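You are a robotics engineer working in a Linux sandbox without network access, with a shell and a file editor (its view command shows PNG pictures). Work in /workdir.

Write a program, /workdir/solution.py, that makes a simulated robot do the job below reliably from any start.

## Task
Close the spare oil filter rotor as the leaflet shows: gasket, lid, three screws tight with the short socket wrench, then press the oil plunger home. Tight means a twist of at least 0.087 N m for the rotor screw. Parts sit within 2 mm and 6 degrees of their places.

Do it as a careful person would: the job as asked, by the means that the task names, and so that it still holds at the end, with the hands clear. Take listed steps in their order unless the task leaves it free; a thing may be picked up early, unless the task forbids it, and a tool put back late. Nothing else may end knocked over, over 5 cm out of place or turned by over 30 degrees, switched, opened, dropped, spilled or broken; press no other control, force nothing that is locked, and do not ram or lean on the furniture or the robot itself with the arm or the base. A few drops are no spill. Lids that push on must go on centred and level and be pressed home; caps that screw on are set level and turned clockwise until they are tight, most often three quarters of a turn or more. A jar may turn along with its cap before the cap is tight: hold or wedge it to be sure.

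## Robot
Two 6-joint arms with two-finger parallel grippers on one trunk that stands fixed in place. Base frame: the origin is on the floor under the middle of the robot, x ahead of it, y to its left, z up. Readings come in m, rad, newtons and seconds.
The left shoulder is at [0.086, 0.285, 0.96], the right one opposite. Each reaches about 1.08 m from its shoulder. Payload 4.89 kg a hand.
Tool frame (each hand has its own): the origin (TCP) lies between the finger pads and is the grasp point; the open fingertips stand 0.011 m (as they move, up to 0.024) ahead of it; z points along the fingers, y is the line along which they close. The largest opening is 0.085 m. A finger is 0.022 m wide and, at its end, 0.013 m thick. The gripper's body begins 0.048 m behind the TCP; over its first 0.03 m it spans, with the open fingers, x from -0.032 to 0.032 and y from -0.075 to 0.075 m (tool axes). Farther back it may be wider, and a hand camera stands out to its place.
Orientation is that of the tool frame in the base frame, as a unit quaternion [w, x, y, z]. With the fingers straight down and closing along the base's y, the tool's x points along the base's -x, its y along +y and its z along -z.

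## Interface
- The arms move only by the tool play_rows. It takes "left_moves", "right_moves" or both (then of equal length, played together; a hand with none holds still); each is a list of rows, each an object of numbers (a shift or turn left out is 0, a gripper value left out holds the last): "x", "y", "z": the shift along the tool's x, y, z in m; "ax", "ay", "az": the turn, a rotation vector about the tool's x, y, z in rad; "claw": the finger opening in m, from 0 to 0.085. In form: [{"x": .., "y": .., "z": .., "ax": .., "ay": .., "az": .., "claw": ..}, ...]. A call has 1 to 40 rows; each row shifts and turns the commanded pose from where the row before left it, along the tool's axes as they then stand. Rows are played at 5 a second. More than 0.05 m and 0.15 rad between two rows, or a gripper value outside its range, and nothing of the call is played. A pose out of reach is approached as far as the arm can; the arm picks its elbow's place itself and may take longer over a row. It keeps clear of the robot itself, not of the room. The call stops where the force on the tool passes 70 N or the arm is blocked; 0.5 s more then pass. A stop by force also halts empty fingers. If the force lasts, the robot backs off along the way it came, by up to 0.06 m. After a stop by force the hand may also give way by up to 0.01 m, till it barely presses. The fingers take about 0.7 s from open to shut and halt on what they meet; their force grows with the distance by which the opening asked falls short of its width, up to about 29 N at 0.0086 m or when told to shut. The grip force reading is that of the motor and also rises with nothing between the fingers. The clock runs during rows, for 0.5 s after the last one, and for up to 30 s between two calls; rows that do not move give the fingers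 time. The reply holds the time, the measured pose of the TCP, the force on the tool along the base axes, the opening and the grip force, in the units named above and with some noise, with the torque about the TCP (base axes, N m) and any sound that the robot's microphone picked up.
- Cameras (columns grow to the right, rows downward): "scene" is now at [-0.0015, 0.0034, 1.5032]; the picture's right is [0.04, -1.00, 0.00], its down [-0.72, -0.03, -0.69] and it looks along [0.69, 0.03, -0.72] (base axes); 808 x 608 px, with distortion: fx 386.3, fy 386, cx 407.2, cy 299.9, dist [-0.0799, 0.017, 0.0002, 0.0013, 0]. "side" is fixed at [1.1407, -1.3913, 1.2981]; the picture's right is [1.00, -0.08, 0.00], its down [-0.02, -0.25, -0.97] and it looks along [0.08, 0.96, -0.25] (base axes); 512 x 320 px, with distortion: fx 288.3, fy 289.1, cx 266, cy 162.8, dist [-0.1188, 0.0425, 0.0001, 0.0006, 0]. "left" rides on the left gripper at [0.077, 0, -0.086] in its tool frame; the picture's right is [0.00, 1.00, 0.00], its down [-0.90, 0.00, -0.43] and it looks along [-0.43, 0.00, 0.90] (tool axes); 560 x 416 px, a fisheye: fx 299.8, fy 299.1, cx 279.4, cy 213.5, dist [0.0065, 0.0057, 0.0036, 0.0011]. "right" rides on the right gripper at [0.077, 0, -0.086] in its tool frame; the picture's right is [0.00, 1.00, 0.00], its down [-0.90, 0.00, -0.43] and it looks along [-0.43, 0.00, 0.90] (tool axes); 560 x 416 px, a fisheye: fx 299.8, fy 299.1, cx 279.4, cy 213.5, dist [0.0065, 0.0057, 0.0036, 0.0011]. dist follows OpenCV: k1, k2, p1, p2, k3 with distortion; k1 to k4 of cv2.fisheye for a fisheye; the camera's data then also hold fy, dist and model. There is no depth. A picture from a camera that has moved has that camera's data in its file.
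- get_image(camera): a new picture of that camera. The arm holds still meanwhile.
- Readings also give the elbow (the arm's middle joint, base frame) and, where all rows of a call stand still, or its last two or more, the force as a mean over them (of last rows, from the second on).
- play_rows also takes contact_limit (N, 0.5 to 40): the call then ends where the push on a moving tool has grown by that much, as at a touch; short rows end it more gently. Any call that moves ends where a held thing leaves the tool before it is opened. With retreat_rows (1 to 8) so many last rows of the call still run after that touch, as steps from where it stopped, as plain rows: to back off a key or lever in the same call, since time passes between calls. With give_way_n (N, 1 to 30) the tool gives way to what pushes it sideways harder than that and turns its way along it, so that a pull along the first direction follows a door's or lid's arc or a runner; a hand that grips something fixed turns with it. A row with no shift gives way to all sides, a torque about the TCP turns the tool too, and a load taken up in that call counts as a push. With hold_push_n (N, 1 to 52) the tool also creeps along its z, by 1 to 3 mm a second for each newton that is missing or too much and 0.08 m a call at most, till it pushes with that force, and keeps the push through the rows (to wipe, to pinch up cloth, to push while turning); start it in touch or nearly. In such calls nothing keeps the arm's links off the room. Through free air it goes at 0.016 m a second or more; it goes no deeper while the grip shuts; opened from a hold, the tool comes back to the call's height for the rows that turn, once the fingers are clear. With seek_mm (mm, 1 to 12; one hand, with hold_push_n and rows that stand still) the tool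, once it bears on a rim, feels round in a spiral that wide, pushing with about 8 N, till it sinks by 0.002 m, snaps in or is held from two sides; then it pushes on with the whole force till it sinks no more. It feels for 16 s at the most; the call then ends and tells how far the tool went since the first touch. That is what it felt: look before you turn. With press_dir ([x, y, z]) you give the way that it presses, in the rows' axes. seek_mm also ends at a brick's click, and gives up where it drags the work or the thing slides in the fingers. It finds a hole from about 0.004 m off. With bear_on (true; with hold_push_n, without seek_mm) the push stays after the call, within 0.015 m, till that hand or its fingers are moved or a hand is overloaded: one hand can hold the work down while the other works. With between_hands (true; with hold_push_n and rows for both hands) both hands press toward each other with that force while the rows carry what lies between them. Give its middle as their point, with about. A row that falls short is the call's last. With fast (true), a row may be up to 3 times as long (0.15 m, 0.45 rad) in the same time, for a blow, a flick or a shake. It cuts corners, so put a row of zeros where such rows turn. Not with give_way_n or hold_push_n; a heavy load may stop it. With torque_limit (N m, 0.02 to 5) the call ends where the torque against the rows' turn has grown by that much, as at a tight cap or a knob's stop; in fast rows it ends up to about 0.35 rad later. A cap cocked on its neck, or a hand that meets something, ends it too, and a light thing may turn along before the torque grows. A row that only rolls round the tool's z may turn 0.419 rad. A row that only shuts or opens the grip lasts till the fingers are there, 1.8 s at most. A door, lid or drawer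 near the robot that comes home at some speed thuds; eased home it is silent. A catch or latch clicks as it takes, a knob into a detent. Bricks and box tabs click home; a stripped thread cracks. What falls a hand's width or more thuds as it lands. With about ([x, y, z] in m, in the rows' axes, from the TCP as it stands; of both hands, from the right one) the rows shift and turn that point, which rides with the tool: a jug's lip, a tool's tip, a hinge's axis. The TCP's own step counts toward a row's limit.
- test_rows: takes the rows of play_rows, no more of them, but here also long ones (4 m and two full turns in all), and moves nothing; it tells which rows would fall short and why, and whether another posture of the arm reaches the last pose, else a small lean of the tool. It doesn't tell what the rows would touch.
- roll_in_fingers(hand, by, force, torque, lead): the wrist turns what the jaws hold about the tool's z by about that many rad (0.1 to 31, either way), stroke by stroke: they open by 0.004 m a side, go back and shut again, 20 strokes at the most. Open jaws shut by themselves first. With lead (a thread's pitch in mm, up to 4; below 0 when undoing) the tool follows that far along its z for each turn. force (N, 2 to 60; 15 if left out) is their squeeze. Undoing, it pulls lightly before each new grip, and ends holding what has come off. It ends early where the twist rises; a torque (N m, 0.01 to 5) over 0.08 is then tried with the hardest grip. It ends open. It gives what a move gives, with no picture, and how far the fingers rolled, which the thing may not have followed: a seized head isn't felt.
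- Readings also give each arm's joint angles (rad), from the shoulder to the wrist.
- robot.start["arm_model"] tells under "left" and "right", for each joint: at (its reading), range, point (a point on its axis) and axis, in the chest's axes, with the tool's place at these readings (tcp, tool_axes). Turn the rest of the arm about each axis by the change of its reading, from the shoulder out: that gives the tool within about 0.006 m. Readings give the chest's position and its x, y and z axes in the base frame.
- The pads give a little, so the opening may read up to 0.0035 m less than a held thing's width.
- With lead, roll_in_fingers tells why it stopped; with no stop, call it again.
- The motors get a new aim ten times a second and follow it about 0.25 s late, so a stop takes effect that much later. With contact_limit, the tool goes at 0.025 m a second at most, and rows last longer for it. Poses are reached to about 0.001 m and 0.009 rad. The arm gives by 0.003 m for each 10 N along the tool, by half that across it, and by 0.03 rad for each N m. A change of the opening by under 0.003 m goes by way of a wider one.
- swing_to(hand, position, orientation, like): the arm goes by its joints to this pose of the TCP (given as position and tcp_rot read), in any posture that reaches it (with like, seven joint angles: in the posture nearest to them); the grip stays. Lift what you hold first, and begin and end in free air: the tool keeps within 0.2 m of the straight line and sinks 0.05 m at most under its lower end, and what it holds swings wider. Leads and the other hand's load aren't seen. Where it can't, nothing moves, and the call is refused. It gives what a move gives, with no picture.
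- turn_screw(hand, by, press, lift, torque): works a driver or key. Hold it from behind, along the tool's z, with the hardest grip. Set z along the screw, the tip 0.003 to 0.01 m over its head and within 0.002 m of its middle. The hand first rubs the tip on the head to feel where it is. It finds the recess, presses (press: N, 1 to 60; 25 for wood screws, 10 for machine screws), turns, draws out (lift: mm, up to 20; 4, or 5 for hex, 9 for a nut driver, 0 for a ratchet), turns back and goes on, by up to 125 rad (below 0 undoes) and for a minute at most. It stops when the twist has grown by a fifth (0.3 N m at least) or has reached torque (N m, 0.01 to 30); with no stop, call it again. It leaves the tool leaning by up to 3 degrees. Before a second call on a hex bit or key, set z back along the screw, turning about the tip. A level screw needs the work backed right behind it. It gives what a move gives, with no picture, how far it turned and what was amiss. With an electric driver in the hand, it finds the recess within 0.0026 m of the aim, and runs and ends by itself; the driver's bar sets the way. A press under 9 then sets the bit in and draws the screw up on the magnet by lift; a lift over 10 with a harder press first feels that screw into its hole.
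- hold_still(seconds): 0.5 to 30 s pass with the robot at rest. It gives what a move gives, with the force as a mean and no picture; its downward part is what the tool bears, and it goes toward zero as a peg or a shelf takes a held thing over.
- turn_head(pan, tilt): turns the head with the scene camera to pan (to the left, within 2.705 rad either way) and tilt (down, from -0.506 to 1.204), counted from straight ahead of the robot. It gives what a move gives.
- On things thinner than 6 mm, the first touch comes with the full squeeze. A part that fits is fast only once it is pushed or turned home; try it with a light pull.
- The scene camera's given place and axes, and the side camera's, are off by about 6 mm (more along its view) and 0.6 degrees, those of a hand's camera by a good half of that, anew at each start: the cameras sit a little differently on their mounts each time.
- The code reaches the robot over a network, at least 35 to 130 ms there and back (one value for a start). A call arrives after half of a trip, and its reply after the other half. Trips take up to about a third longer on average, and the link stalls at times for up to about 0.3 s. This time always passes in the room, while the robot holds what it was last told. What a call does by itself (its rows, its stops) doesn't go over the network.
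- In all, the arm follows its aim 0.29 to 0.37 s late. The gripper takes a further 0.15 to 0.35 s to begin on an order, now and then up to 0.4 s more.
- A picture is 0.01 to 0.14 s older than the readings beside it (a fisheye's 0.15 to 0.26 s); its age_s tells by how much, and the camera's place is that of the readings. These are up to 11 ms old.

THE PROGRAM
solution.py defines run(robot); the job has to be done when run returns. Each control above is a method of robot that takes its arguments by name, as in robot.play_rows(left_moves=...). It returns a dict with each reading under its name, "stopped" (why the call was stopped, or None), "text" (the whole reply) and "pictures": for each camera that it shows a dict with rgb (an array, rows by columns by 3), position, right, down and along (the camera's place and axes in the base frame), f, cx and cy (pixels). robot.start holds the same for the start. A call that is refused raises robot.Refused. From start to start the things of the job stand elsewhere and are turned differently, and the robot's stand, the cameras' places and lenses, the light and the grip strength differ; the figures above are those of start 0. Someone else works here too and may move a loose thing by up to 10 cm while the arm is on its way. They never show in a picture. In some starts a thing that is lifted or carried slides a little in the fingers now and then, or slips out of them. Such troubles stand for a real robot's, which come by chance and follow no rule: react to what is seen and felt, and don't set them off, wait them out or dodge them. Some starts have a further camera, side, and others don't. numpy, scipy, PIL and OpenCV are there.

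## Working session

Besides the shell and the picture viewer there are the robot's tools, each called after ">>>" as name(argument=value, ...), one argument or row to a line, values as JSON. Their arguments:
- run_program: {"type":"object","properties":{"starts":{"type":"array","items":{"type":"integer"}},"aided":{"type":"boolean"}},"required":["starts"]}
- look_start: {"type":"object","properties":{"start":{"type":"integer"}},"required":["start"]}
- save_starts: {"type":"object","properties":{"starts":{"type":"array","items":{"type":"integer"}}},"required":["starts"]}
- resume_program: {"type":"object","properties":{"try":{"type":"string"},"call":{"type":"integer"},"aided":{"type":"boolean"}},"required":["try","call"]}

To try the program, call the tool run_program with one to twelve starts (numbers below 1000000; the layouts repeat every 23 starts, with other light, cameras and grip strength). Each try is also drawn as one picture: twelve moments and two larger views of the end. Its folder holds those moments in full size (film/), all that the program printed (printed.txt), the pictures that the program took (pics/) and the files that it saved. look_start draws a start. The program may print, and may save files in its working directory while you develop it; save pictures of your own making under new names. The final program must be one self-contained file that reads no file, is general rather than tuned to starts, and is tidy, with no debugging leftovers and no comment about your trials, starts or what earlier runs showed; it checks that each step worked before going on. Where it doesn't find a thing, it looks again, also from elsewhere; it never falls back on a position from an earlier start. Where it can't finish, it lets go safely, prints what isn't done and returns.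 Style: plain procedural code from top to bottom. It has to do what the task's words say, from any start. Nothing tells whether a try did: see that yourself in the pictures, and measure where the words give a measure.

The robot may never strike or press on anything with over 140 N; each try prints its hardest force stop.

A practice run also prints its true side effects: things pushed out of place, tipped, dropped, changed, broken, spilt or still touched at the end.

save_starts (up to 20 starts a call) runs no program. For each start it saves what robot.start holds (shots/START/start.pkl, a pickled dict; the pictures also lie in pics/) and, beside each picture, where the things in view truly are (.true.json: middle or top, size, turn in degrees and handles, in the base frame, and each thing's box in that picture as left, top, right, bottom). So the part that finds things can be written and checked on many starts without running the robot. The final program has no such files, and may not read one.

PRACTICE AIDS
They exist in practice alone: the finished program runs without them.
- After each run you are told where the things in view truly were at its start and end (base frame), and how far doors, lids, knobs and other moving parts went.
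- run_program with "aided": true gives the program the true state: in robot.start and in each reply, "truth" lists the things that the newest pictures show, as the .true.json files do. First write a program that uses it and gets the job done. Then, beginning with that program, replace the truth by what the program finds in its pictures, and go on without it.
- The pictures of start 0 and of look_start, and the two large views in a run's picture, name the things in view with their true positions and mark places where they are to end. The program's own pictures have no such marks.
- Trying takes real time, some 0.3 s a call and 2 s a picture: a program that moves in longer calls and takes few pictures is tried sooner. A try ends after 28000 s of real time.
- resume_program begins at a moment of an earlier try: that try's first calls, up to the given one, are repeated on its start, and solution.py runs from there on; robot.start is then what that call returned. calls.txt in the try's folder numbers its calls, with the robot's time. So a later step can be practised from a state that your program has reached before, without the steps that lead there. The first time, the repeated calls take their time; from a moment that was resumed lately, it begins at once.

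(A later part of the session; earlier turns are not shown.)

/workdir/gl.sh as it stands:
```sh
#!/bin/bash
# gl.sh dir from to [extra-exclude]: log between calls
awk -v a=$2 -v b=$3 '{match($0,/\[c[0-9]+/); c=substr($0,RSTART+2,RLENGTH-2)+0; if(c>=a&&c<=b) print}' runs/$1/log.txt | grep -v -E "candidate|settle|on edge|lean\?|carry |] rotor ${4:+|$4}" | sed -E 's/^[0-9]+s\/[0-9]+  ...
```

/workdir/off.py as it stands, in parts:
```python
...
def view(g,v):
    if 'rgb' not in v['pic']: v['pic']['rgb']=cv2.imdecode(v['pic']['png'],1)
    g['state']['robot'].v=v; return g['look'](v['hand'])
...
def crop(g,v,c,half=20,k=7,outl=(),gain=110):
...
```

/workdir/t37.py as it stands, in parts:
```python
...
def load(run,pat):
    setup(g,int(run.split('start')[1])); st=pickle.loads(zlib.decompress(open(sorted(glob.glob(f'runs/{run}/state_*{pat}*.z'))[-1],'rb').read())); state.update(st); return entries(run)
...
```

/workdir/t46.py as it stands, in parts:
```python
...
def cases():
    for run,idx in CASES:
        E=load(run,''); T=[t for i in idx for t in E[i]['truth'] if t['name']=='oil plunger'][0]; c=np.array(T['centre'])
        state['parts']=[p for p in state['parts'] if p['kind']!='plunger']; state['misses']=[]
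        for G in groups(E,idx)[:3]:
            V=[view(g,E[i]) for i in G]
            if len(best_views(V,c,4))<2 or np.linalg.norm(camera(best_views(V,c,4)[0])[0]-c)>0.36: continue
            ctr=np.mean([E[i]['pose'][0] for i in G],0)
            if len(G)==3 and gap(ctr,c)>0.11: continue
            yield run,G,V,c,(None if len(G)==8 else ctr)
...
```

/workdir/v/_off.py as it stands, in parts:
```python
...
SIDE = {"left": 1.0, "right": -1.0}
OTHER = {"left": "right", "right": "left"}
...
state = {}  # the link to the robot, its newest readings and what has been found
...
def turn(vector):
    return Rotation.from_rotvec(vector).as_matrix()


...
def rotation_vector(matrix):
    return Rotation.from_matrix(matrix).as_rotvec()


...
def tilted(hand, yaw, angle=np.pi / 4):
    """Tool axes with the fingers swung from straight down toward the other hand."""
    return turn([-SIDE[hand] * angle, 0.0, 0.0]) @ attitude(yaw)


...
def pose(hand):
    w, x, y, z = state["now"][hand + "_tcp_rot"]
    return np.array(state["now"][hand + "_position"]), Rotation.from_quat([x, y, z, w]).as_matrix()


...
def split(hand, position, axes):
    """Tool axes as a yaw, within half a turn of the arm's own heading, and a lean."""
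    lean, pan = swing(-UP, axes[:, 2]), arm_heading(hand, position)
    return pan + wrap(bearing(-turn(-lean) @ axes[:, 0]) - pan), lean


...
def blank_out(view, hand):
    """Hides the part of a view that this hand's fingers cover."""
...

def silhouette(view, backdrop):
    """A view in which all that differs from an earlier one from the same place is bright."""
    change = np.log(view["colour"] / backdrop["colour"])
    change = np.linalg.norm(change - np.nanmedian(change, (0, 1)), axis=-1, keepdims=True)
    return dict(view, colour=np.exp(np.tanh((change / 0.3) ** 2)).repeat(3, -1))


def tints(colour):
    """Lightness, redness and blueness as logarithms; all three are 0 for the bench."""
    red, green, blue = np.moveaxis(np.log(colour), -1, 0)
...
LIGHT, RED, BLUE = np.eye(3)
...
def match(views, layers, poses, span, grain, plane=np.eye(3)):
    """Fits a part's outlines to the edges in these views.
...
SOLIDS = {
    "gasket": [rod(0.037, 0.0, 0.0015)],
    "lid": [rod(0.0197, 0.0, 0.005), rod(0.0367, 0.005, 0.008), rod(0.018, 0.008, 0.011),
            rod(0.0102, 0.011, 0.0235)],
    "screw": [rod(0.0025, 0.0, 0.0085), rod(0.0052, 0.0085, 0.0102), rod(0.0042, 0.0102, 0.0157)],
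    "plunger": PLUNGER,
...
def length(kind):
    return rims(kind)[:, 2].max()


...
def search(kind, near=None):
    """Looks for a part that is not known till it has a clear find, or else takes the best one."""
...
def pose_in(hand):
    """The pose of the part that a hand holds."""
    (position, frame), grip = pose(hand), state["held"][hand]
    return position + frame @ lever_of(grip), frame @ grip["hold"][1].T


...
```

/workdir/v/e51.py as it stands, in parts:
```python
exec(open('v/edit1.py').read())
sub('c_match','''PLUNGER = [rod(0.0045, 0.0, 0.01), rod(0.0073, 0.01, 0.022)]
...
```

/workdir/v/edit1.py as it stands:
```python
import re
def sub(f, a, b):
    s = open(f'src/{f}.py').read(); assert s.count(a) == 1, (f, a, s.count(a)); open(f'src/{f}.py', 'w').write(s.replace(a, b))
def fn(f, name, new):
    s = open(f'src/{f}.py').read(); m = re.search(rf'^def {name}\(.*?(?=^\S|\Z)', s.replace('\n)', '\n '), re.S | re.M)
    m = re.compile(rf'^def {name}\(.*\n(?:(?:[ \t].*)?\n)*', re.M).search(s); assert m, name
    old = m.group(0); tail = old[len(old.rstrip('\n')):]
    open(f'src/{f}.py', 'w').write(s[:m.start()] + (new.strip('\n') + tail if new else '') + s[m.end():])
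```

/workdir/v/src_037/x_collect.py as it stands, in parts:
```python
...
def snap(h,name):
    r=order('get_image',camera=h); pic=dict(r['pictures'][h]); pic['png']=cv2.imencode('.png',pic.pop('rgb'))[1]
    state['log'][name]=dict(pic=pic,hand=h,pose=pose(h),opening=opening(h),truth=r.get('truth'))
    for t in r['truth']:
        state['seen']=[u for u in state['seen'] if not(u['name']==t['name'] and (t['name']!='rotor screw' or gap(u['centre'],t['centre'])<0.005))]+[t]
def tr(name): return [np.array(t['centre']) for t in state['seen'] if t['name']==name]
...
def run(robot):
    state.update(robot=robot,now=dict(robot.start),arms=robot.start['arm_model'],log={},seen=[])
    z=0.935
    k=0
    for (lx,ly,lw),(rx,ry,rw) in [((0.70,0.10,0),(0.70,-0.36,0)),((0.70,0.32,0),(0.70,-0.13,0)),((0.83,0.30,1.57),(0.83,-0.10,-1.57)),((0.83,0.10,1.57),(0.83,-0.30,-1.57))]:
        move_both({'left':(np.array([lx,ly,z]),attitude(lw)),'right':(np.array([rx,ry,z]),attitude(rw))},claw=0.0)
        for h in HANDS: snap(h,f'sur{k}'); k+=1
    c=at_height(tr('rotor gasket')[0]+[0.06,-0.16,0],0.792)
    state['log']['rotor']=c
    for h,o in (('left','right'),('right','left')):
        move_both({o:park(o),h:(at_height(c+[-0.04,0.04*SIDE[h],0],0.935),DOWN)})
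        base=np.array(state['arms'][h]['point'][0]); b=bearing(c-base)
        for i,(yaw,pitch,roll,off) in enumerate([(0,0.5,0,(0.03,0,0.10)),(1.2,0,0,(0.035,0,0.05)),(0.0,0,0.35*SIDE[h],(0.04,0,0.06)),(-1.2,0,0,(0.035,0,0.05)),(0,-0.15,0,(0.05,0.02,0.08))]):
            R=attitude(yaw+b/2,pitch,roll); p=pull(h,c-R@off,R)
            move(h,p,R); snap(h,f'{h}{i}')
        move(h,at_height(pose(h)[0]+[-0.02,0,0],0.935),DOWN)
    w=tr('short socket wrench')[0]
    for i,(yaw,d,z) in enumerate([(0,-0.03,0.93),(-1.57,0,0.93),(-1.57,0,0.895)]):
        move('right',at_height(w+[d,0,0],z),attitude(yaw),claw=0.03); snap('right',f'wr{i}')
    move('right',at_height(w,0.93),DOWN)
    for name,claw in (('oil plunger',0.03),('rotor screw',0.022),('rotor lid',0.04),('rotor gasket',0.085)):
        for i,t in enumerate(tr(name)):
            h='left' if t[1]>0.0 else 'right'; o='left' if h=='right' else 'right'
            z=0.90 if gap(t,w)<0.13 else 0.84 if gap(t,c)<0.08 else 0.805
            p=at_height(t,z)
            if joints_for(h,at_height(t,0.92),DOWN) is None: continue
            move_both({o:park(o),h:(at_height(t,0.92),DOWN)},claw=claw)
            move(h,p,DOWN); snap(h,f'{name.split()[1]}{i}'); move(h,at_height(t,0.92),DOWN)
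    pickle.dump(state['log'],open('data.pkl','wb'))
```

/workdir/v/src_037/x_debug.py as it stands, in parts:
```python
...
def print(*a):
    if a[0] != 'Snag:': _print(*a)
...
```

```bash
cd /workdir; cat > t48.py <<'E'
from t37 import *
def sil(E,i):
    b=view(g,E[i-1]); a=view(g,E[i]); v=silhouette(a,b); hand=OTHER[E[i]['hand']]
    p,R=E[i]['poses'][hand]; q=Rotation.from_matrix(R).as_quat(); h=E[i]['held'][hand]
    state['now'].update({hand+'_position':p,hand+'_tcp_rot':[q[3],*q[:3]],hand+'_gripper_width':{'screw':0.007,'plunger':0.012,'lid':0.03,'wrench':0.009}[h['kind']]})
    state['held']={hand:dict(h)}; blank_out(v,hand); return b,a,v,hand
if __name__=='__main__':
    rows=[]
    for a in sys.argv[1:]:
        run,i=a.split(':'); E=load(run,''); b,a,v,hand=sil(E,int(i)); o,A=pose_in(hand); k=state['held'][hand]['kind']
        H=50 if k!='wrench' else 150
        rows.append(np.hstack([crop(g,w,o+A[:,2]*length(k)/2,H,int(200/H+0.5),[([(0,SOLIDS[k])],o,A,(255,255,0))] if w is v else (),gain=80) for w in (b,a,v)]))
    cv2.imwrite('v/insp.png',np.vstack(rows)[...,::-1])
E
python3 t48.py 037_start46:41 037_start46:43 037_start46:45
```

```text
(no output)
```

View /workdir/v/insp.png

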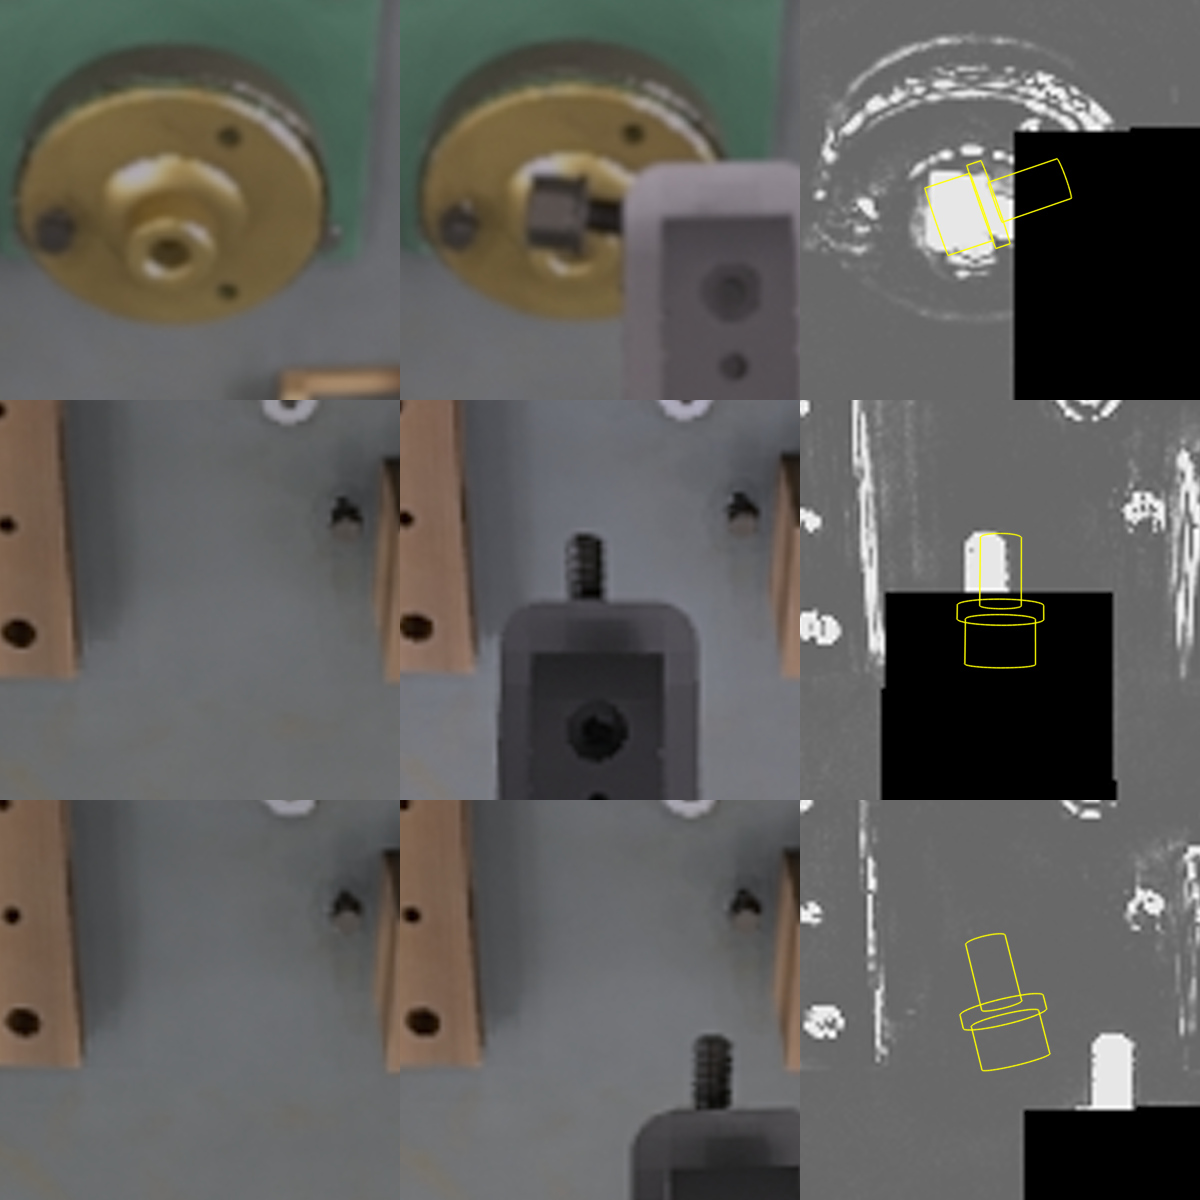

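```bash
cd /workdir; cat > t49.py <<'E'
from t48 import *
import re
def inspects(run):
    out=[]
    for l in open(f'runs/{run}/log.txt'):
        m=re.search(r'\[c(\d+) p(\d+)\] inspect (\w+) (\S+) (\S+) (\S+)',l)
        if m: out.append((int(m[2])-1,m[3],m[4],float(m[5]),float(m[6])))
    return out
if __name__=='__main__':
  for run in ('037_start46','037_start44','037_start95'):
    E=load(run,'')
    for i,k,*r in inspects(run)[:7]:
        b,a,v,hand=sil(E,i)
        sh,_=cv2.phaseCorrelate(np.float32(b['rgb'][60:260,20:180,1]),np.float32(a['rgb'][60:260,20:180,1]))
        print(run,i,k,r,'cam moved',((a['position']-b['position'])*1e3).round(2),(rotation_vector(a['frame']@b['frame'].T)*1e3).round(1),'px',np.round(sh,1),b.get('age_s'))
E
python3 t49.py
```

```text
037_start46 41 screw ['[0.01,-0.0,-5.34]', 25.4679, 0.41] cam moved [-0.5 -1.   0. ] [ 0.1 -0.8 -0.7] px [-0.2  0.1] 0.221
037_start46 43 screw ['[16.67,0.07,12.25]', 14.0946, 0.33] cam moved [0.1 0.7 0. ] [-0.  -0.2  0.5] px [ 1.4 -0.6] 0.19
037_start46 45 screw ['[-25.6,-0.03,12.38]', -29.2495, 0.32] cam moved [ 0.   0.2 -0.1] [-0.  -0.5  0.4] px [ 0.4 -0.4] 0.18
037_start46 51 wrench ['[0.6122,0.0088,1.1199]', -0.0859, 0.37] cam moved [-0.1  0.4  0.1] [-0.1 -0.9  0.2] px [ 0.5 -0.2] 0.183
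037_start44 80 screw ['[1.47,-0.01,-4.32]', 18.5064, 0.34] cam moved [-0.5 -0.4  0.4] [-0.1 -0.6 -0.6] px [-0.1  0. ] 0.234
037_start44 82 screw ['[1.33,0.01,1.82]', -4.3258, 0.37] cam moved [ 0.2  0.2 -0.3] [-0.1 -1.1 -0.3] px [ 1.1 -1.1] 0.236
037_start44 86 wrench ['[18.89,-0.03,0.94]', 0.2865, 0.16] cam moved [ 1.2 -0.2  0.1] [-0.3 -1.  -0.1] px [ 1.1 -0.3] 0.228
037_start95 64 screw ['[0.35,0.0,1.16]', 2.4064, 0.36] cam moved [-0.7  0.1 -0.6] [ 0.2 -0.5  0.3] px [-0.3 -0.5] 0.252
037_start95 70 screw ['[-1.4,0.02,3.95]', -28.8766, 0.46] cam moved [ 0.  -0.4  0.1] [ 0.2 -0.4 -0.5] px [-0.2  0.1] 0.199
037_start95 72 screw ['[-0.49,0.0,2.59]', -2.521, 0.42] cam moved [0.  0.2 0. ] [ 0.1 -0.6  0.4] px [ 0.6 -0.1] 0.241
037_start95 119 wrench ['[30.96,-0.09,1.04]', 5.7296, 0.13] cam moved [-0.1  0.2  0.1] [-0.1 -0.3  0. ] px [-0.   0.2] 0.251
```

```bash
cd /workdir; cat > t50.py <<'E'
from t49 import *
NAMES = {'gasket': 'rotor gasket', 'lid': 'rotor lid', 'screw': 'rotor screw', 'plunger': 'oil plunger', 'wrench': 'short socket wrench'}
def sil2(view, backdrop, k):
    seen=np.log(view['colour']); back=np.log(backdrop['colour']); back=back+np.nanmedian(seen-back,(0,1))
    low,high=(f(np.nan_to_num(back),(k,k,1)) for f in (ndimage.minimum_filter,ndimage.maximum_filter))
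    change=np.linalg.norm(seen-np.clip(seen,low,high),axis=-1,keepdims=True)
    return dict(view, colour=np.exp(np.tanh((change / S) ** 2)).repeat(3, -1))
def fit(view,hand,kind):
    observer=OTHER[hand]; frame, plane = tilted(hand, 0.0), tilted(observer, SIDE[observer] * np.pi / 2); half=length(kind)/2
    origin, axes = pose_in(hand)
    pivot = pose(hand)[0] + 0.016 * frame[:, 2]
    for slack, span, grain in ((0.6, 0.01 + half / 4, 0.0006), (0.09, 0.003, 0.0003), (0.018, 0.001, 0.0002)):
        turns = turn(np.linspace(-slack, slack, 25)[:, None] * frame[:, 1])
        poses = [(pivot + each @ (origin - pivot), each @ axes) for each in turns]
        origin, axes, f = match([view], [(LIGHT, SOLIDS[kind])], poses, span, grain, plane)
    return origin,axes,f
runs=sorted(d.split('/')[1] for d in glob.glob('runs/03[3-7]*/log.txt')); R=[]
for run in runs:
    I=inspects(run)
    if not I: continue
    E=load(run,'')
    for i,k,*r in I:
        if k=='wrench' and r[2]>0.25 and (i%4): continue
        try: b,a,v,hand=sil(E,i)
        except Exception as e: continue
        T=[np.array(t['centre']) for t in E[i]['truth'] if t['name']==NAMES[k]]; row=[]
        for mode,S in ((0,0.3),(5,0.3),(5,0.22),(3,0.3)):
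            w=v
            if mode: w=sil2(a,b,mode); blank_out(w,hand)
            o,A,f=fit(w,hand,k); c=o+A[:,2]*length(k)/2
            e=min([np.linalg.norm(c-t) for t in T] or [np.nan])*1e3; row+= [f,e]
        R.append((k,row)); 
        if max(row[1::2])>2.2 or min(row[::2])<0.2: print(run,i,k,*[f'{row[j]:.2f}/{row[j+1]:.1f}' for j in range(0,len(row),2)],flush=True)
for k in NAMES:
    r=np.array([r for kk,r in R if kk==k])
    if len(r): print(k,len(r),np.nanmedian(r,0).round(2),np.nanpercentile(r,10,0).round(2)[::2],np.nanpercentile(r,90,0).round(1)[1::2])
E
time python3 t50.py
```

```text
034_start56 1 wrench 0.22/7.3 0.34/1.7 0.36/1.7 0.26/2.4
035_start86 118 screw 0.22/3.5 0.28/0.6 0.30/0.6 0.31/0.6
036_start41 43 screw 0.42/1.8 0.47/2.2 0.48/2.3 0.46/2.4
036_start41 103 screw 0.16/3.1 0.16/2.3 0.16/2.3 0.17/2.5
036_start41 129 screw 0.20/4.3 0.16/1.6 0.16/1.6 0.16/3.3
036_start41 131 screw 0.16/2.9 0.14/6.0 0.15/6.1 0.14/8.4
036_start41 236 screw 0.18/2.9 0.20/2.3 0.20/2.3 0.20/1.8
036_start41 240 wrench 0.16/48.4 0.16/26.6 0.17/26.6 0.14/40.4
036_start42 64 wrench 0.11/31.2 0.14/29.1 0.15/29.0 0.10/75.8
036_start90 100 screw 0.31/6.2 0.25/2.2 0.26/2.1 0.26/2.0
036_start91 182 wrench 0.10/47.0 0.09/56.7 0.10/56.7 0.12/40.8
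036_start93 108 wrench 0.19/42.0 0.21/30.8 0.20/30.9 0.20/40.7
036_start99 109 screw 0.33/1.5 0.34/2.3 0.34/2.3 0.37/2.1
037_start44 86 wrench 0.16/72.9 0.08/36.6 0.09/38.8 0.11/48.0
037_start46 43 screw 0.33/18.4 0.32/0.4 0.33/0.4 0.32/0.4
037_start46 45 screw 0.32/27.4 0.37/1.2 0.37/1.3 0.37/1.2
037_start48 44 screw 0.24/5.1 0.17/3.6 0.20/1.2 0.22/2.0
037_start48 70 screw 0.38/1.1 0.32/1.4 0.29/2.7 0.40/0.8
037_start48 84 screw 0.34/0.8 0.32/2.3 0.32/2.2 0.33/1.9
037_start48 86 screw 0.30/2.5 0.29/1.9 0.29/1.9 0.29/1.8
037_start50 51 screw 0.38/7.8 0.49/1.8 0.51/1.8 0.51/1.8
037_start53 90 screw 0.28/3.4 0.27/0.5 0.27/0.4 0.27/2.5
037_start94 104 screw 0.31/0.8 0.27/2.8 0.28/2.8 0.28/2.5
037_start95 119 wrench 0.13/55.4 0.14/47.5 0.14/28.1 0.14/28.1
screw 55 [0.36 1.34 0.36 1.21 0.37 1.27 0.38 1.24] [0.24 0.25 0.26 0.25] [4.  2.3 2.3 2.3]
wrench 15 [0.32 1.98 0.3  1.82 0.32 1.84 0.31 1.89] [0.12 0.11 0.12 0.11] [52.6 43.2 35.6 45.1]
real	0m44.554s
user	0m42.046s
sys	0m2.642s
```

```bash
cd /workdir; cat > v/e52.py <<'E'
exec(open('v/edit1.py').read())
fn('b_cam','silhouette','''
def silhouette(view, backdrop):
    """A view in which all that differs from an earlier one from nearly the same place is bright."""
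    now, before = np.log(view["colour"]), np.log(backdrop["colour"])
    before = np.nan_to_num(before + np.nanmedian(now - before, (0, 1)))
    least, most = ndimage.minimum_filter(before, (5, 5, 1)), ndimage.maximum_filter(before, (5, 5, 1))
    change = np.linalg.norm(now - np.clip(now, least, most), axis=-1, keepdims=True)
    return dict(view, colour=np.exp(np.tanh((change / 0.22) ** 2)).repeat(3, -1))
''')
E
python3 v/e52.py; python3 t48.py 036_start41:240 036_start42:64 036_start91:182 036_start93:108 037_start95:119 && python3 -c "
import cv2,numpy as np
a=cv2.imread('v/insp.png'); n=a.shape[0]//5; w=a.shape[1]//3
cv2.imwrite('v/insp.png',np.vstack([np.hstack([a[i*n:(i+1)*n,j*w:(j+1)*w] for i in range(5)]) for j in (1,2)]))"; for r in 036_start41:240 036_start42:64 036_start91:182 036_start93:108 037_start95:119; do d=${r%:*}; p=$((${r#*:}+1)); grep -B3 -A7 " p$p\] inspect" runs/$d/log.txt | grep -v -E "settle|candidate" | cut -c1-170; echo; done
```

```text
1980s/2755 [c999 p239] shut wrench 8.6 [0.18,0.68,0.17]
1980s/2755 [c999 p239] INJECT handle True
1994s/2770 [c1006 p241] inspect wrench [-34.61,-0.03,3.83] -10.4278 0.18
1994s/2770 [c1006 p241] check wrench inspected truth-est [10.26,20.65,-42.76] tilt 30 yaw -90.0 -7.5 [0.726,-0.017,0.874]
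1998s/2774 [c1008 p241] SNAG tighten_screws the wrench has slid too far in the fingers
2003s/2778 [c1012 p241] plan wrench right pass on room 4.9 tool [-0.0,-1.0,0.0] [0.0,0.0,-1.0]
2003s/2778 [c1012 p241] plan wrench left pass on room 15.4 tool [-0.5,0.87,0.0] [-0.0,0.0,-1.0]
2003s/2778 [c1012 p241] plan wrench left pass on room 29.5 tool [-0.87,0.5,0.0] [0.0,0.0,-1.0]
2003s/2778 [c1012 p241] plan wrench right pass on room 22.7 tool [-1.0,0.0,0.0] [0.0,0.0,-1.0]
2003s/2778 [c1012 p241] plan wrench right pass on room 8.4 tool [-0.87,-0.5,0.0] [0.0,0.0,-1.0]

430s/625 [c272 p63] shut wrench 8.8 [-0.48,-0.04,0.49]
430s/625 [c272 p63] INJECT handle True
442s/644 [c279 p65] inspect wrench [-34.52,0.09,-19.69] -5.271 0.14
442s/644 [c279 p65] check wrench inspected truth-est [4.96,36.4,-60.65] tilt 27 yaw -90.0 -3.8 [0.778,-0.023,0.872]
446s/648 [c281 p65] SNAG tighten_screws the wrench has slid too far in the fingers
451s/653 [c285 p65] plan wrench right pass on room 23.4 tool [-0.0,-1.0,0.0] [0.0,0.0,-1.0]
451s/653 [c285 p65] plan wrench left pass on room 13.4 tool [-0.5,0.87,0.0] [-0.0,0.0,-1.0]
451s/653 [c285 p65] plan wrench left pass on room 9.5 tool [-0.87,0.5,0.0] [0.0,0.0,-1.0]
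451s/653 [c285 p65] plan wrench right pass on room 15.4 tool [-1.0,0.0,0.0] [0.0,0.0,-1.0]
451s/653 [c285 p65] plan wrench right pass on room 17.3 tool [-0.87,-0.5,0.0] [0.0,0.0,-1.0]

1211s/1633 [c680 p181] shut wrench 9.0 [-0.36,-0.04,0.39]
1211s/1633 [c680 p181] INJECT handle True
1224s/1654 [c687 p183] inspect wrench [46.08,-0.21,1.77] 18.048 0.1
1224s/1654 [c687 p183] check wrench inspected truth-est [-7.43,34.63,-30.94] tilt 48 yaw -90.0 12.8 [0.722,0.07,0.886]
1228s/1659 [c689 p183] SNAG tighten_screws the wrench has slid too far in the fingers
1234s/1664 [c693 p183] plan wrench left pass on room 30.0 tool [-0.0,1.0,0.0] [0.0,0.0,-1.0]
1234s/1664 [c693 p183] plan wrench left pass on room 16.0 tool [-0.5,0.87,0.0] [-0.0,0.0,-1.0]
1234s/1664 [c693 p183] plan wrench left pass on room 13.6 tool [-0.87,0.5,0.0] [0.0,0.0,-1.0]
1234s/1664 [c693 p183] plan wrench left pass on room 11.5 tool [-1.0,0.0,0.0] [0.0,0.0,-1.0]
1234s/1664 [c693 p183] plan wrench right pass on room 10.2 tool [-0.87,-0.5,0.0] [0.0,0.0,-1.0]

960s/1376 [c529 p107] shut wrench 9.1 [0.33,0.5,0.09]
960s/1376 [c529 p107] INJECT handle True
973s/1395 [c536 p109] inspect wrench [37.33,0.01,8.01] 6.5603 0.18
973s/1395 [c536 p109] check wrench inspected truth-est [-2.12,36.55,-24.51] tilt 54 yaw -90.0 4.6 [0.661,0.053,0.891]
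977s/1399 [c538 p109] SNAG tighten_screws the wrench has slid too far in the fingers
983s/1404 [c542 p109] plan wrench left pass on room 4.9 tool [-0.0,1.0,0.0] [0.0,0.0,-1.0]
983s/1404 [c542 p109] plan wrench left pass on room 15.4 tool [-0.5,0.87,0.0] [-0.0,0.0,-1.0]
983s/1404 [c542 p109] plan wrench left pass on room 28.2 tool [-0.87,0.5,0.0] [0.0,0.0,-1.0]
983s/1404 [c542 p109] plan wrench left pass on room 25.3 tool [-1.0,0.0,0.0] [0.0,0.0,-1.0]
983s/1404 [c542 p109] plan wrench right pass on room 11.1 tool [-0.87,-0.5,0.0] [0.0,0.0,-1.0]

942s/1503 [c519 p118] shut wrench 9.0 [-0.46,0.71,0.1]
942s/1503 [c519 p118] INJECT handle True
954s/1525 [c526 p120] inspect wrench [30.96,-0.09,1.04] 5.7296 0.13
954s/1525 [c526 p120] check wrench inspected truth-est [-1.69,45.45,-31.56] tilt 56 yaw -88.0 3.8 [0.707,0.108,0.889]
959s/1529 [c528 p120] SNAG tighten_screws the wrench has slid too far in the fingers
964s/1534 [c532 p120] plan wrench right pass on room 19.7 tool [-0.0,1.0,0.0] [0.0,0.0,-1.0]
964s/1534 [c532 p120] plan wrench right pass on room 20.1 tool [-0.5,0.87,0.0] [-0.0,0.0,-1.0]
964s/1534 [c532 p120] plan wrench right pass on room 25.4 tool [-0.87,0.5,0.0] [0.0,0.0,-1.0]
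964s/1534 [c532 p120] plan wrench right pass on room 37.5 tool [-1.0,0.0,0.0] [0.0,0.0,-1.0]
964s/1534 [c532 p120] plan wrench right pass on room 28.7 tool [-0.87,-0.5,0.0] [0.0,0.0,-1.0]
```

View /workdir/v/insp.png

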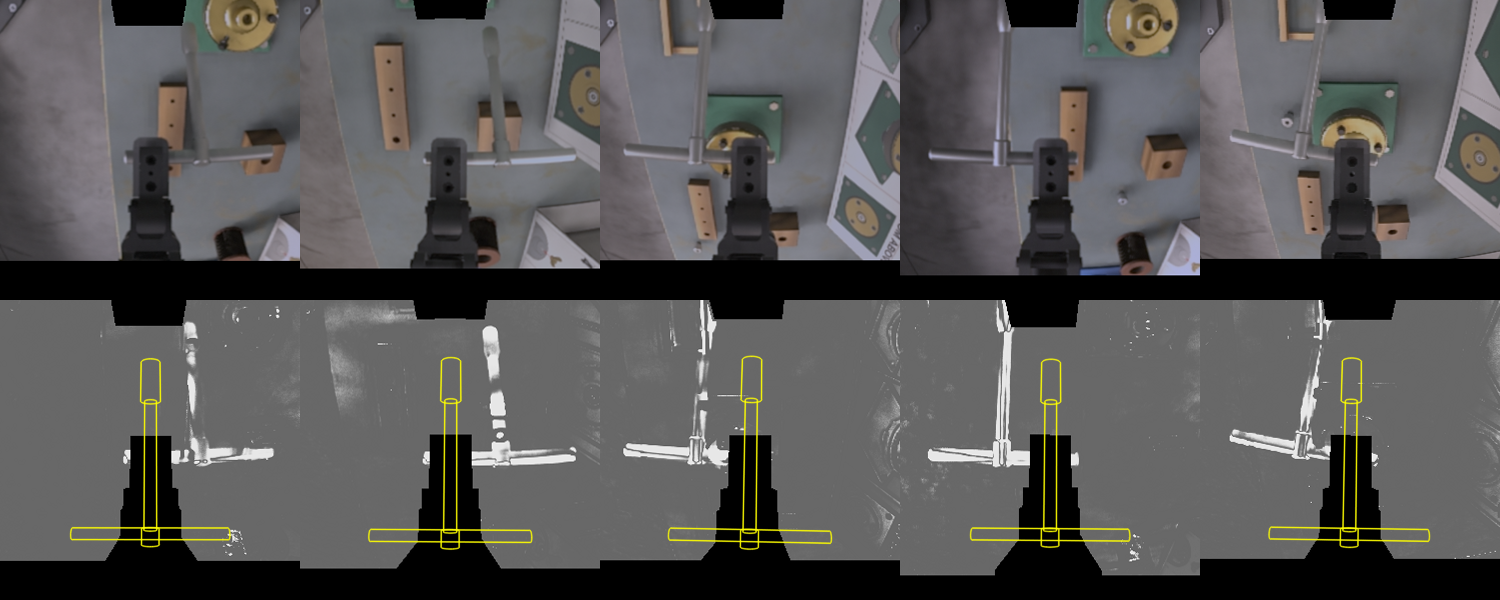

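```bash
cd /workdir; grep -h "inspect wrench" runs/03[0-7]*/log.txt | sed -E 's/.*inspect wrench //' | sort -t, -k1.2 -n | awk '{printf "%s | ", $0} END{print ""}' | fold -w 220; grep -h "] hub" runs/03[0-7]*/log.txt | awk '{print $NF}' | sort -n | tr '\n' ' '; echo; grep -h "seek wrench" runs/03[0-7]*/log.txt | sed -E 's/.*seek wrench \[[^,]*,[^,]*,([^]]*)\].*/\1/' | sort -n | tr '\n' ' '; echo;  grep -h "seek plunger" runs/03[0-7]*/log.txt | sed -E 's/.*seek plunger \[[^,]*,[^,]*,([^]]*)\].*/\1/' | sort -n | tr '\n' ' '; echo; grep -h "seek screw" runs/03[0-7]*/log.txt | sed -E 's/.*seek screw \[[^,]*,[^,]*,([^]]*)\].*/\1/' | sort -n | tr '\n' ' '
```

```text
[-34.61,-0.03,3.83] -10.4278 0.18 | [-34.52,0.09,-19.69] -5.271 0.14 | [-15.79,-0.04,-11.9] 9.11 0.25 | [-10.47,0.01,4.01] -4.8701 0.48 | [-6.55,0.01,24.51] -1.7189 0.49 | [-4.68,-0.03,2.41] -2.0053 0.5 | [-2.72,0.0,2.35
] 4.0271 0.38 | [-2.41,0.01,0.28] -1.768 0.39 | [-2.17,-0.01,0.98] -0.0859 0.37 | [-1.95,0.0,0.79] -1.1172 0.35 | [-1.95,0.05,10.07] -4.027 0.26 | [-1.89,0.01,0.45] -0.3438 0.36 | [-1.63,-0.0,0.7] -0.5157 0.36 | [-1.58,-
0.01,10.95] 0.5893 0.38 | [-1.51,0.01,0.64] -0.4297 0.32 | [-1.49,0.01,-0.04] -0.8594 0.47 | [-1.25,-0.0,-0.44] -1.0313 0.47 | [-1.17,0.0,-1.97] 1.6616 0.46 | [-1.17,0.0,0.88] -0.6875 0.3 | [-0.89,-0.0,0.03] -0.0859 0.34
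 | [-0.82,0.0,-0.39] -0.442 0.32 | [-0.75,-0.0,0.02] -0.4297 0.47 | [-0.65,0.0,-0.06] -0.3438 0.28 | [-0.59,0.0,1.47] 0.442 0.3 | [-0.46,0.0,1.91] -0.1719 0.34 | [-0.29,-0.0,0.76] 0.2947 0.28 | [-0.29,-0.0,1.63] 0.2578 0
.32 | [-0.2,0.0,-0.2] -0.7367 0.24 | [-0.16,-0.0,0.91] 0.3438 0.38 | [0.01,0.0,0.89] 0.0 0.29 | [0.16,0.0,0.72] -0.6016 0.34 | [0.33,-0.0,1.91] 0.4297 0.29 | [0.34,-0.0,0.95] 0.9454 0.4 | [0.39,0.01,2.05] 0.1719 0.3 | [0
.6005,0.0018,1.1503] 0.2578 0.44 | [0.6122,0.0088,1.1199] -0.0859 0.37 | [0.6842,-0.0034,1.037] 0.4297 0.52 | [0.76,0.0,-0.04] -0.442 0.32 | [0.93,0.0,1.69] 0.3438 0.35 | [1.08,0.0,2.12] 0.3438 0.3 | [1.0836,-0.0062,1.07
32] 0.0 0.34 | [1.11,0.0,-0.14] 1.0313 0.45 | [1.14,-0.0,1.62] -0.3438 0.28 | [1.26,-0.01,1.45] 0.0 0.32 | [1.39,0.01,1.16] -0.0859 0.38 | [1.47,-0.0,1.76] 0.0859 0.31 | [1.51,0.01,2.04] 0.2947 0.29 | [1.58,-0.0,-0.09] 0
.7735 0.46 | [2.46,-0.01,1.98] 0.7367 0.33 | [4.6,-0.02,10.83] 2.5046 0.3 | [15.14,0.11,24.07] -9.2817 0.27 | [18.89,-0.03,0.94] 0.2865 0.16 | [30.96,-0.09,1.04] 5.7296 0.13 | [37.33,0.01,8.01] 6.5603 0.18 | [46.08,-0.21
,1.77] 18.048 0.1 | 
0.2297 0.3262 0.333 0.3344 0.3433 0.347 0.3596 0.3597 0.3698 0.3729 0.3752 0.3791 0.3825 0.3878 0.3898 0.3944 0.3958 0.3976 0.4066 0.4074 0.4094 0.41 0.411 0.4136 0.422 0.4541 0.4764 0.5158 0.5211 0.5475 
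-21.72 -2.68 -2.34 -2.12 -2.11 -2.09 -1.89 -1.86 -1.65 -1.53 -1.46 -1.43 -1.32 -1.25 -1.1 -1.02 -0.99 -0.88 -0.8 -0.75 -0.33 -0.32 -0.23 25.79 26.14 26.42 26.43 26.94 27.18 27.36 27.41 
-0.89 -0.82 -0.82 -0.81 -0.8 -0.7 -0.68 -0.67 -0.66 -0.62 -0.6 -0.6 -0.6 -0.6 -0.5 -0.4 -0.3 -0.3 -0.2 -0.1 -0.1 
-55.85 -25.5 -22.64 -6.49 -2.45 -2.17 -1.47 -1.36 -1.22 -1.18 -1.06 -0.94 -0.9 -0.86 -0.85 -0.82 -0.8 -0.8 -0.71 -0.7 -0.7 -0.6 -0.6 -0.6 -0.6 -0.58 -0.5 -0.5 -0.5 -0.49 -0.43 -0.4 -0.4 -0.4 -0.4 -0.39 -0.39 -0.39 -0.39 -0.34 -0.34 -0.32 -0.32 -0.3 -0.3 -0.3 -0.3 -0.3 -0.28 -0.24 -0.23 -0.23 -0.21 -0.2 -0.2 -0.2 -0.2 -0.2 -0.2 -0.2 -0.2 -0.19 -0.19 -0.13 -0.1 -0.1 -0.1 -0.06 -0.0 -0.0 -0.0 0.0 0.0 0.0 0.0 0.01 0.1 0.1 0.1 0.11 0.15 0.17 0.2 0.24 0.25 0.31 0.38 0.39 0.6 0.64 0.7 0.7 0.81 0.82 0.9 1.02 1.06 1.81 1.9 3.3 3.8 
```

```bash
cd /workdir; for d in runs/03[0-5]*; do grep -H SNAG $d/log.txt 2>/dev/null; done | sed -E 's/runs\/([0-9]+)_start([0-9]+)\/log.txt:[^ ]+ \[[^]]*\] SNAG /\1_\2 /' | cut -c1-110 | sort | uniq -c | head -60; ./gl.sh 037_start95 520 600 "plan wrench" | head -30
```

```text
      1 030_47 fit_lid the lid's holes are not in line
      1 030_47 fit_screws a screw does not stand in its hole
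      1 030_47 fit_screws stopped in row 5 (left hand): the held thing left the tool; the commanded pose is now the 
      1 030_56 fit_screws stopped in row 8 (right hand): the held thing left the tool; the commanded pose is now the
      1 030_56 put_wrench_back the wrench did not go into its hole
      2 030_56 put_wrench_back the wrench is out of reach
      1 030_58 fit_screws stopped in row 2 (left hand): the held thing left the tool; the commanded pose is now the 
      1 030_58 fit_screws the screw could not be picked up
      1 030_61 fit_screws stopped in row 1 (right hand): the held thing left the tool; the commanded pose is now the
      1 030_62 fit_lid the lid's holes are not in line
      1 030_68 fit_lid stopped in row 7 (left hand): the held thing left the tool; the commanded pose is now the 
      1 030_68 fit_lid stopped in row 8 (left hand): the held thing left the tool; the commanded pose is now the 
      1 031_69 screws the screw could not be picked up
     10 032_56 tighten_screws a screw is out of the wrench's reach
      1 032_58 fit_screws stopped in row 1 (left hand): the held thing left the tool; the commanded pose is now the 
      1 032_69 fit_plunger the plunger is not home
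      2 035_79 fit_lid stopped in row 1 (left hand): the held thing left the tool; the commanded pose is now the 
      1 035_84 fit_gasket stopped in row 11 (left hand): the held thing left the tool; the commanded pose is now the
      1 035_84 fit_lid the lid's holes are not in line
[c526 p120] inspect wrench [30.96,-0.09,1.04] 5.7296 0.13
[c526 p120] check wrench inspected [-1.69,45.45,-31.56] tilt 56 yaw -88.0 3.8 [0.707,0.108,0.889]
[c528 p120] SNAG tighten_screws the wrench has slid too far in the fingers
[c533 p120] stop row 7 (right hand): the held thing left the tool
[c533 p120] SNAG tighten_screws stopped in row 7 (right hand): the held thing left the tool
[c557 p126] search wrench [0.7057,0.0608,0.7468] [-0.67,-0.74,0.0] 0.5219 False
[c557 p126] check wrench found [-1.48,-0.03,0.2] tilt 91 yaw -23.0 -42.1 [0.662,0.014,0.747]
[c557 p126] SNAG tighten_screws the wrench is out of reach
[c571 p129] search wrench [0.7056,0.0608,0.7468] [-0.67,-0.74,0.0] 0.528 False
[c571 p129] check wrench found [-1.42,-0.09,0.2] tilt 91 yaw -23.0 -42.1 [0.662,0.014,0.747]
[c571 p129] SNAG tighten_screws the wrench is out of reach
[c585 p132] search wrench [0.7057,0.0609,0.7468] [-0.67,-0.74,0.0] 0.5153 False
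[c585 p132] check wrench found [-1.47,-0.19,0.2] tilt 91 yaw -23.0 -42.1 [0.662,0.014,0.747]
[c585 p132] SNAG tighten_screws the wrench is out of reach
[c599 p135] search wrench [0.7056,0.0609,0.7468] [-0.67,-0.74,0.0] 0.5169 False
[c599 p135] check wrench found [-1.36,-0.12,0.2] tilt 91 yaw -23.0 -42.1 [0.662,0.014,0.747]
[c599 p135] SNAG tighten_screws the wrench is out of reach
```

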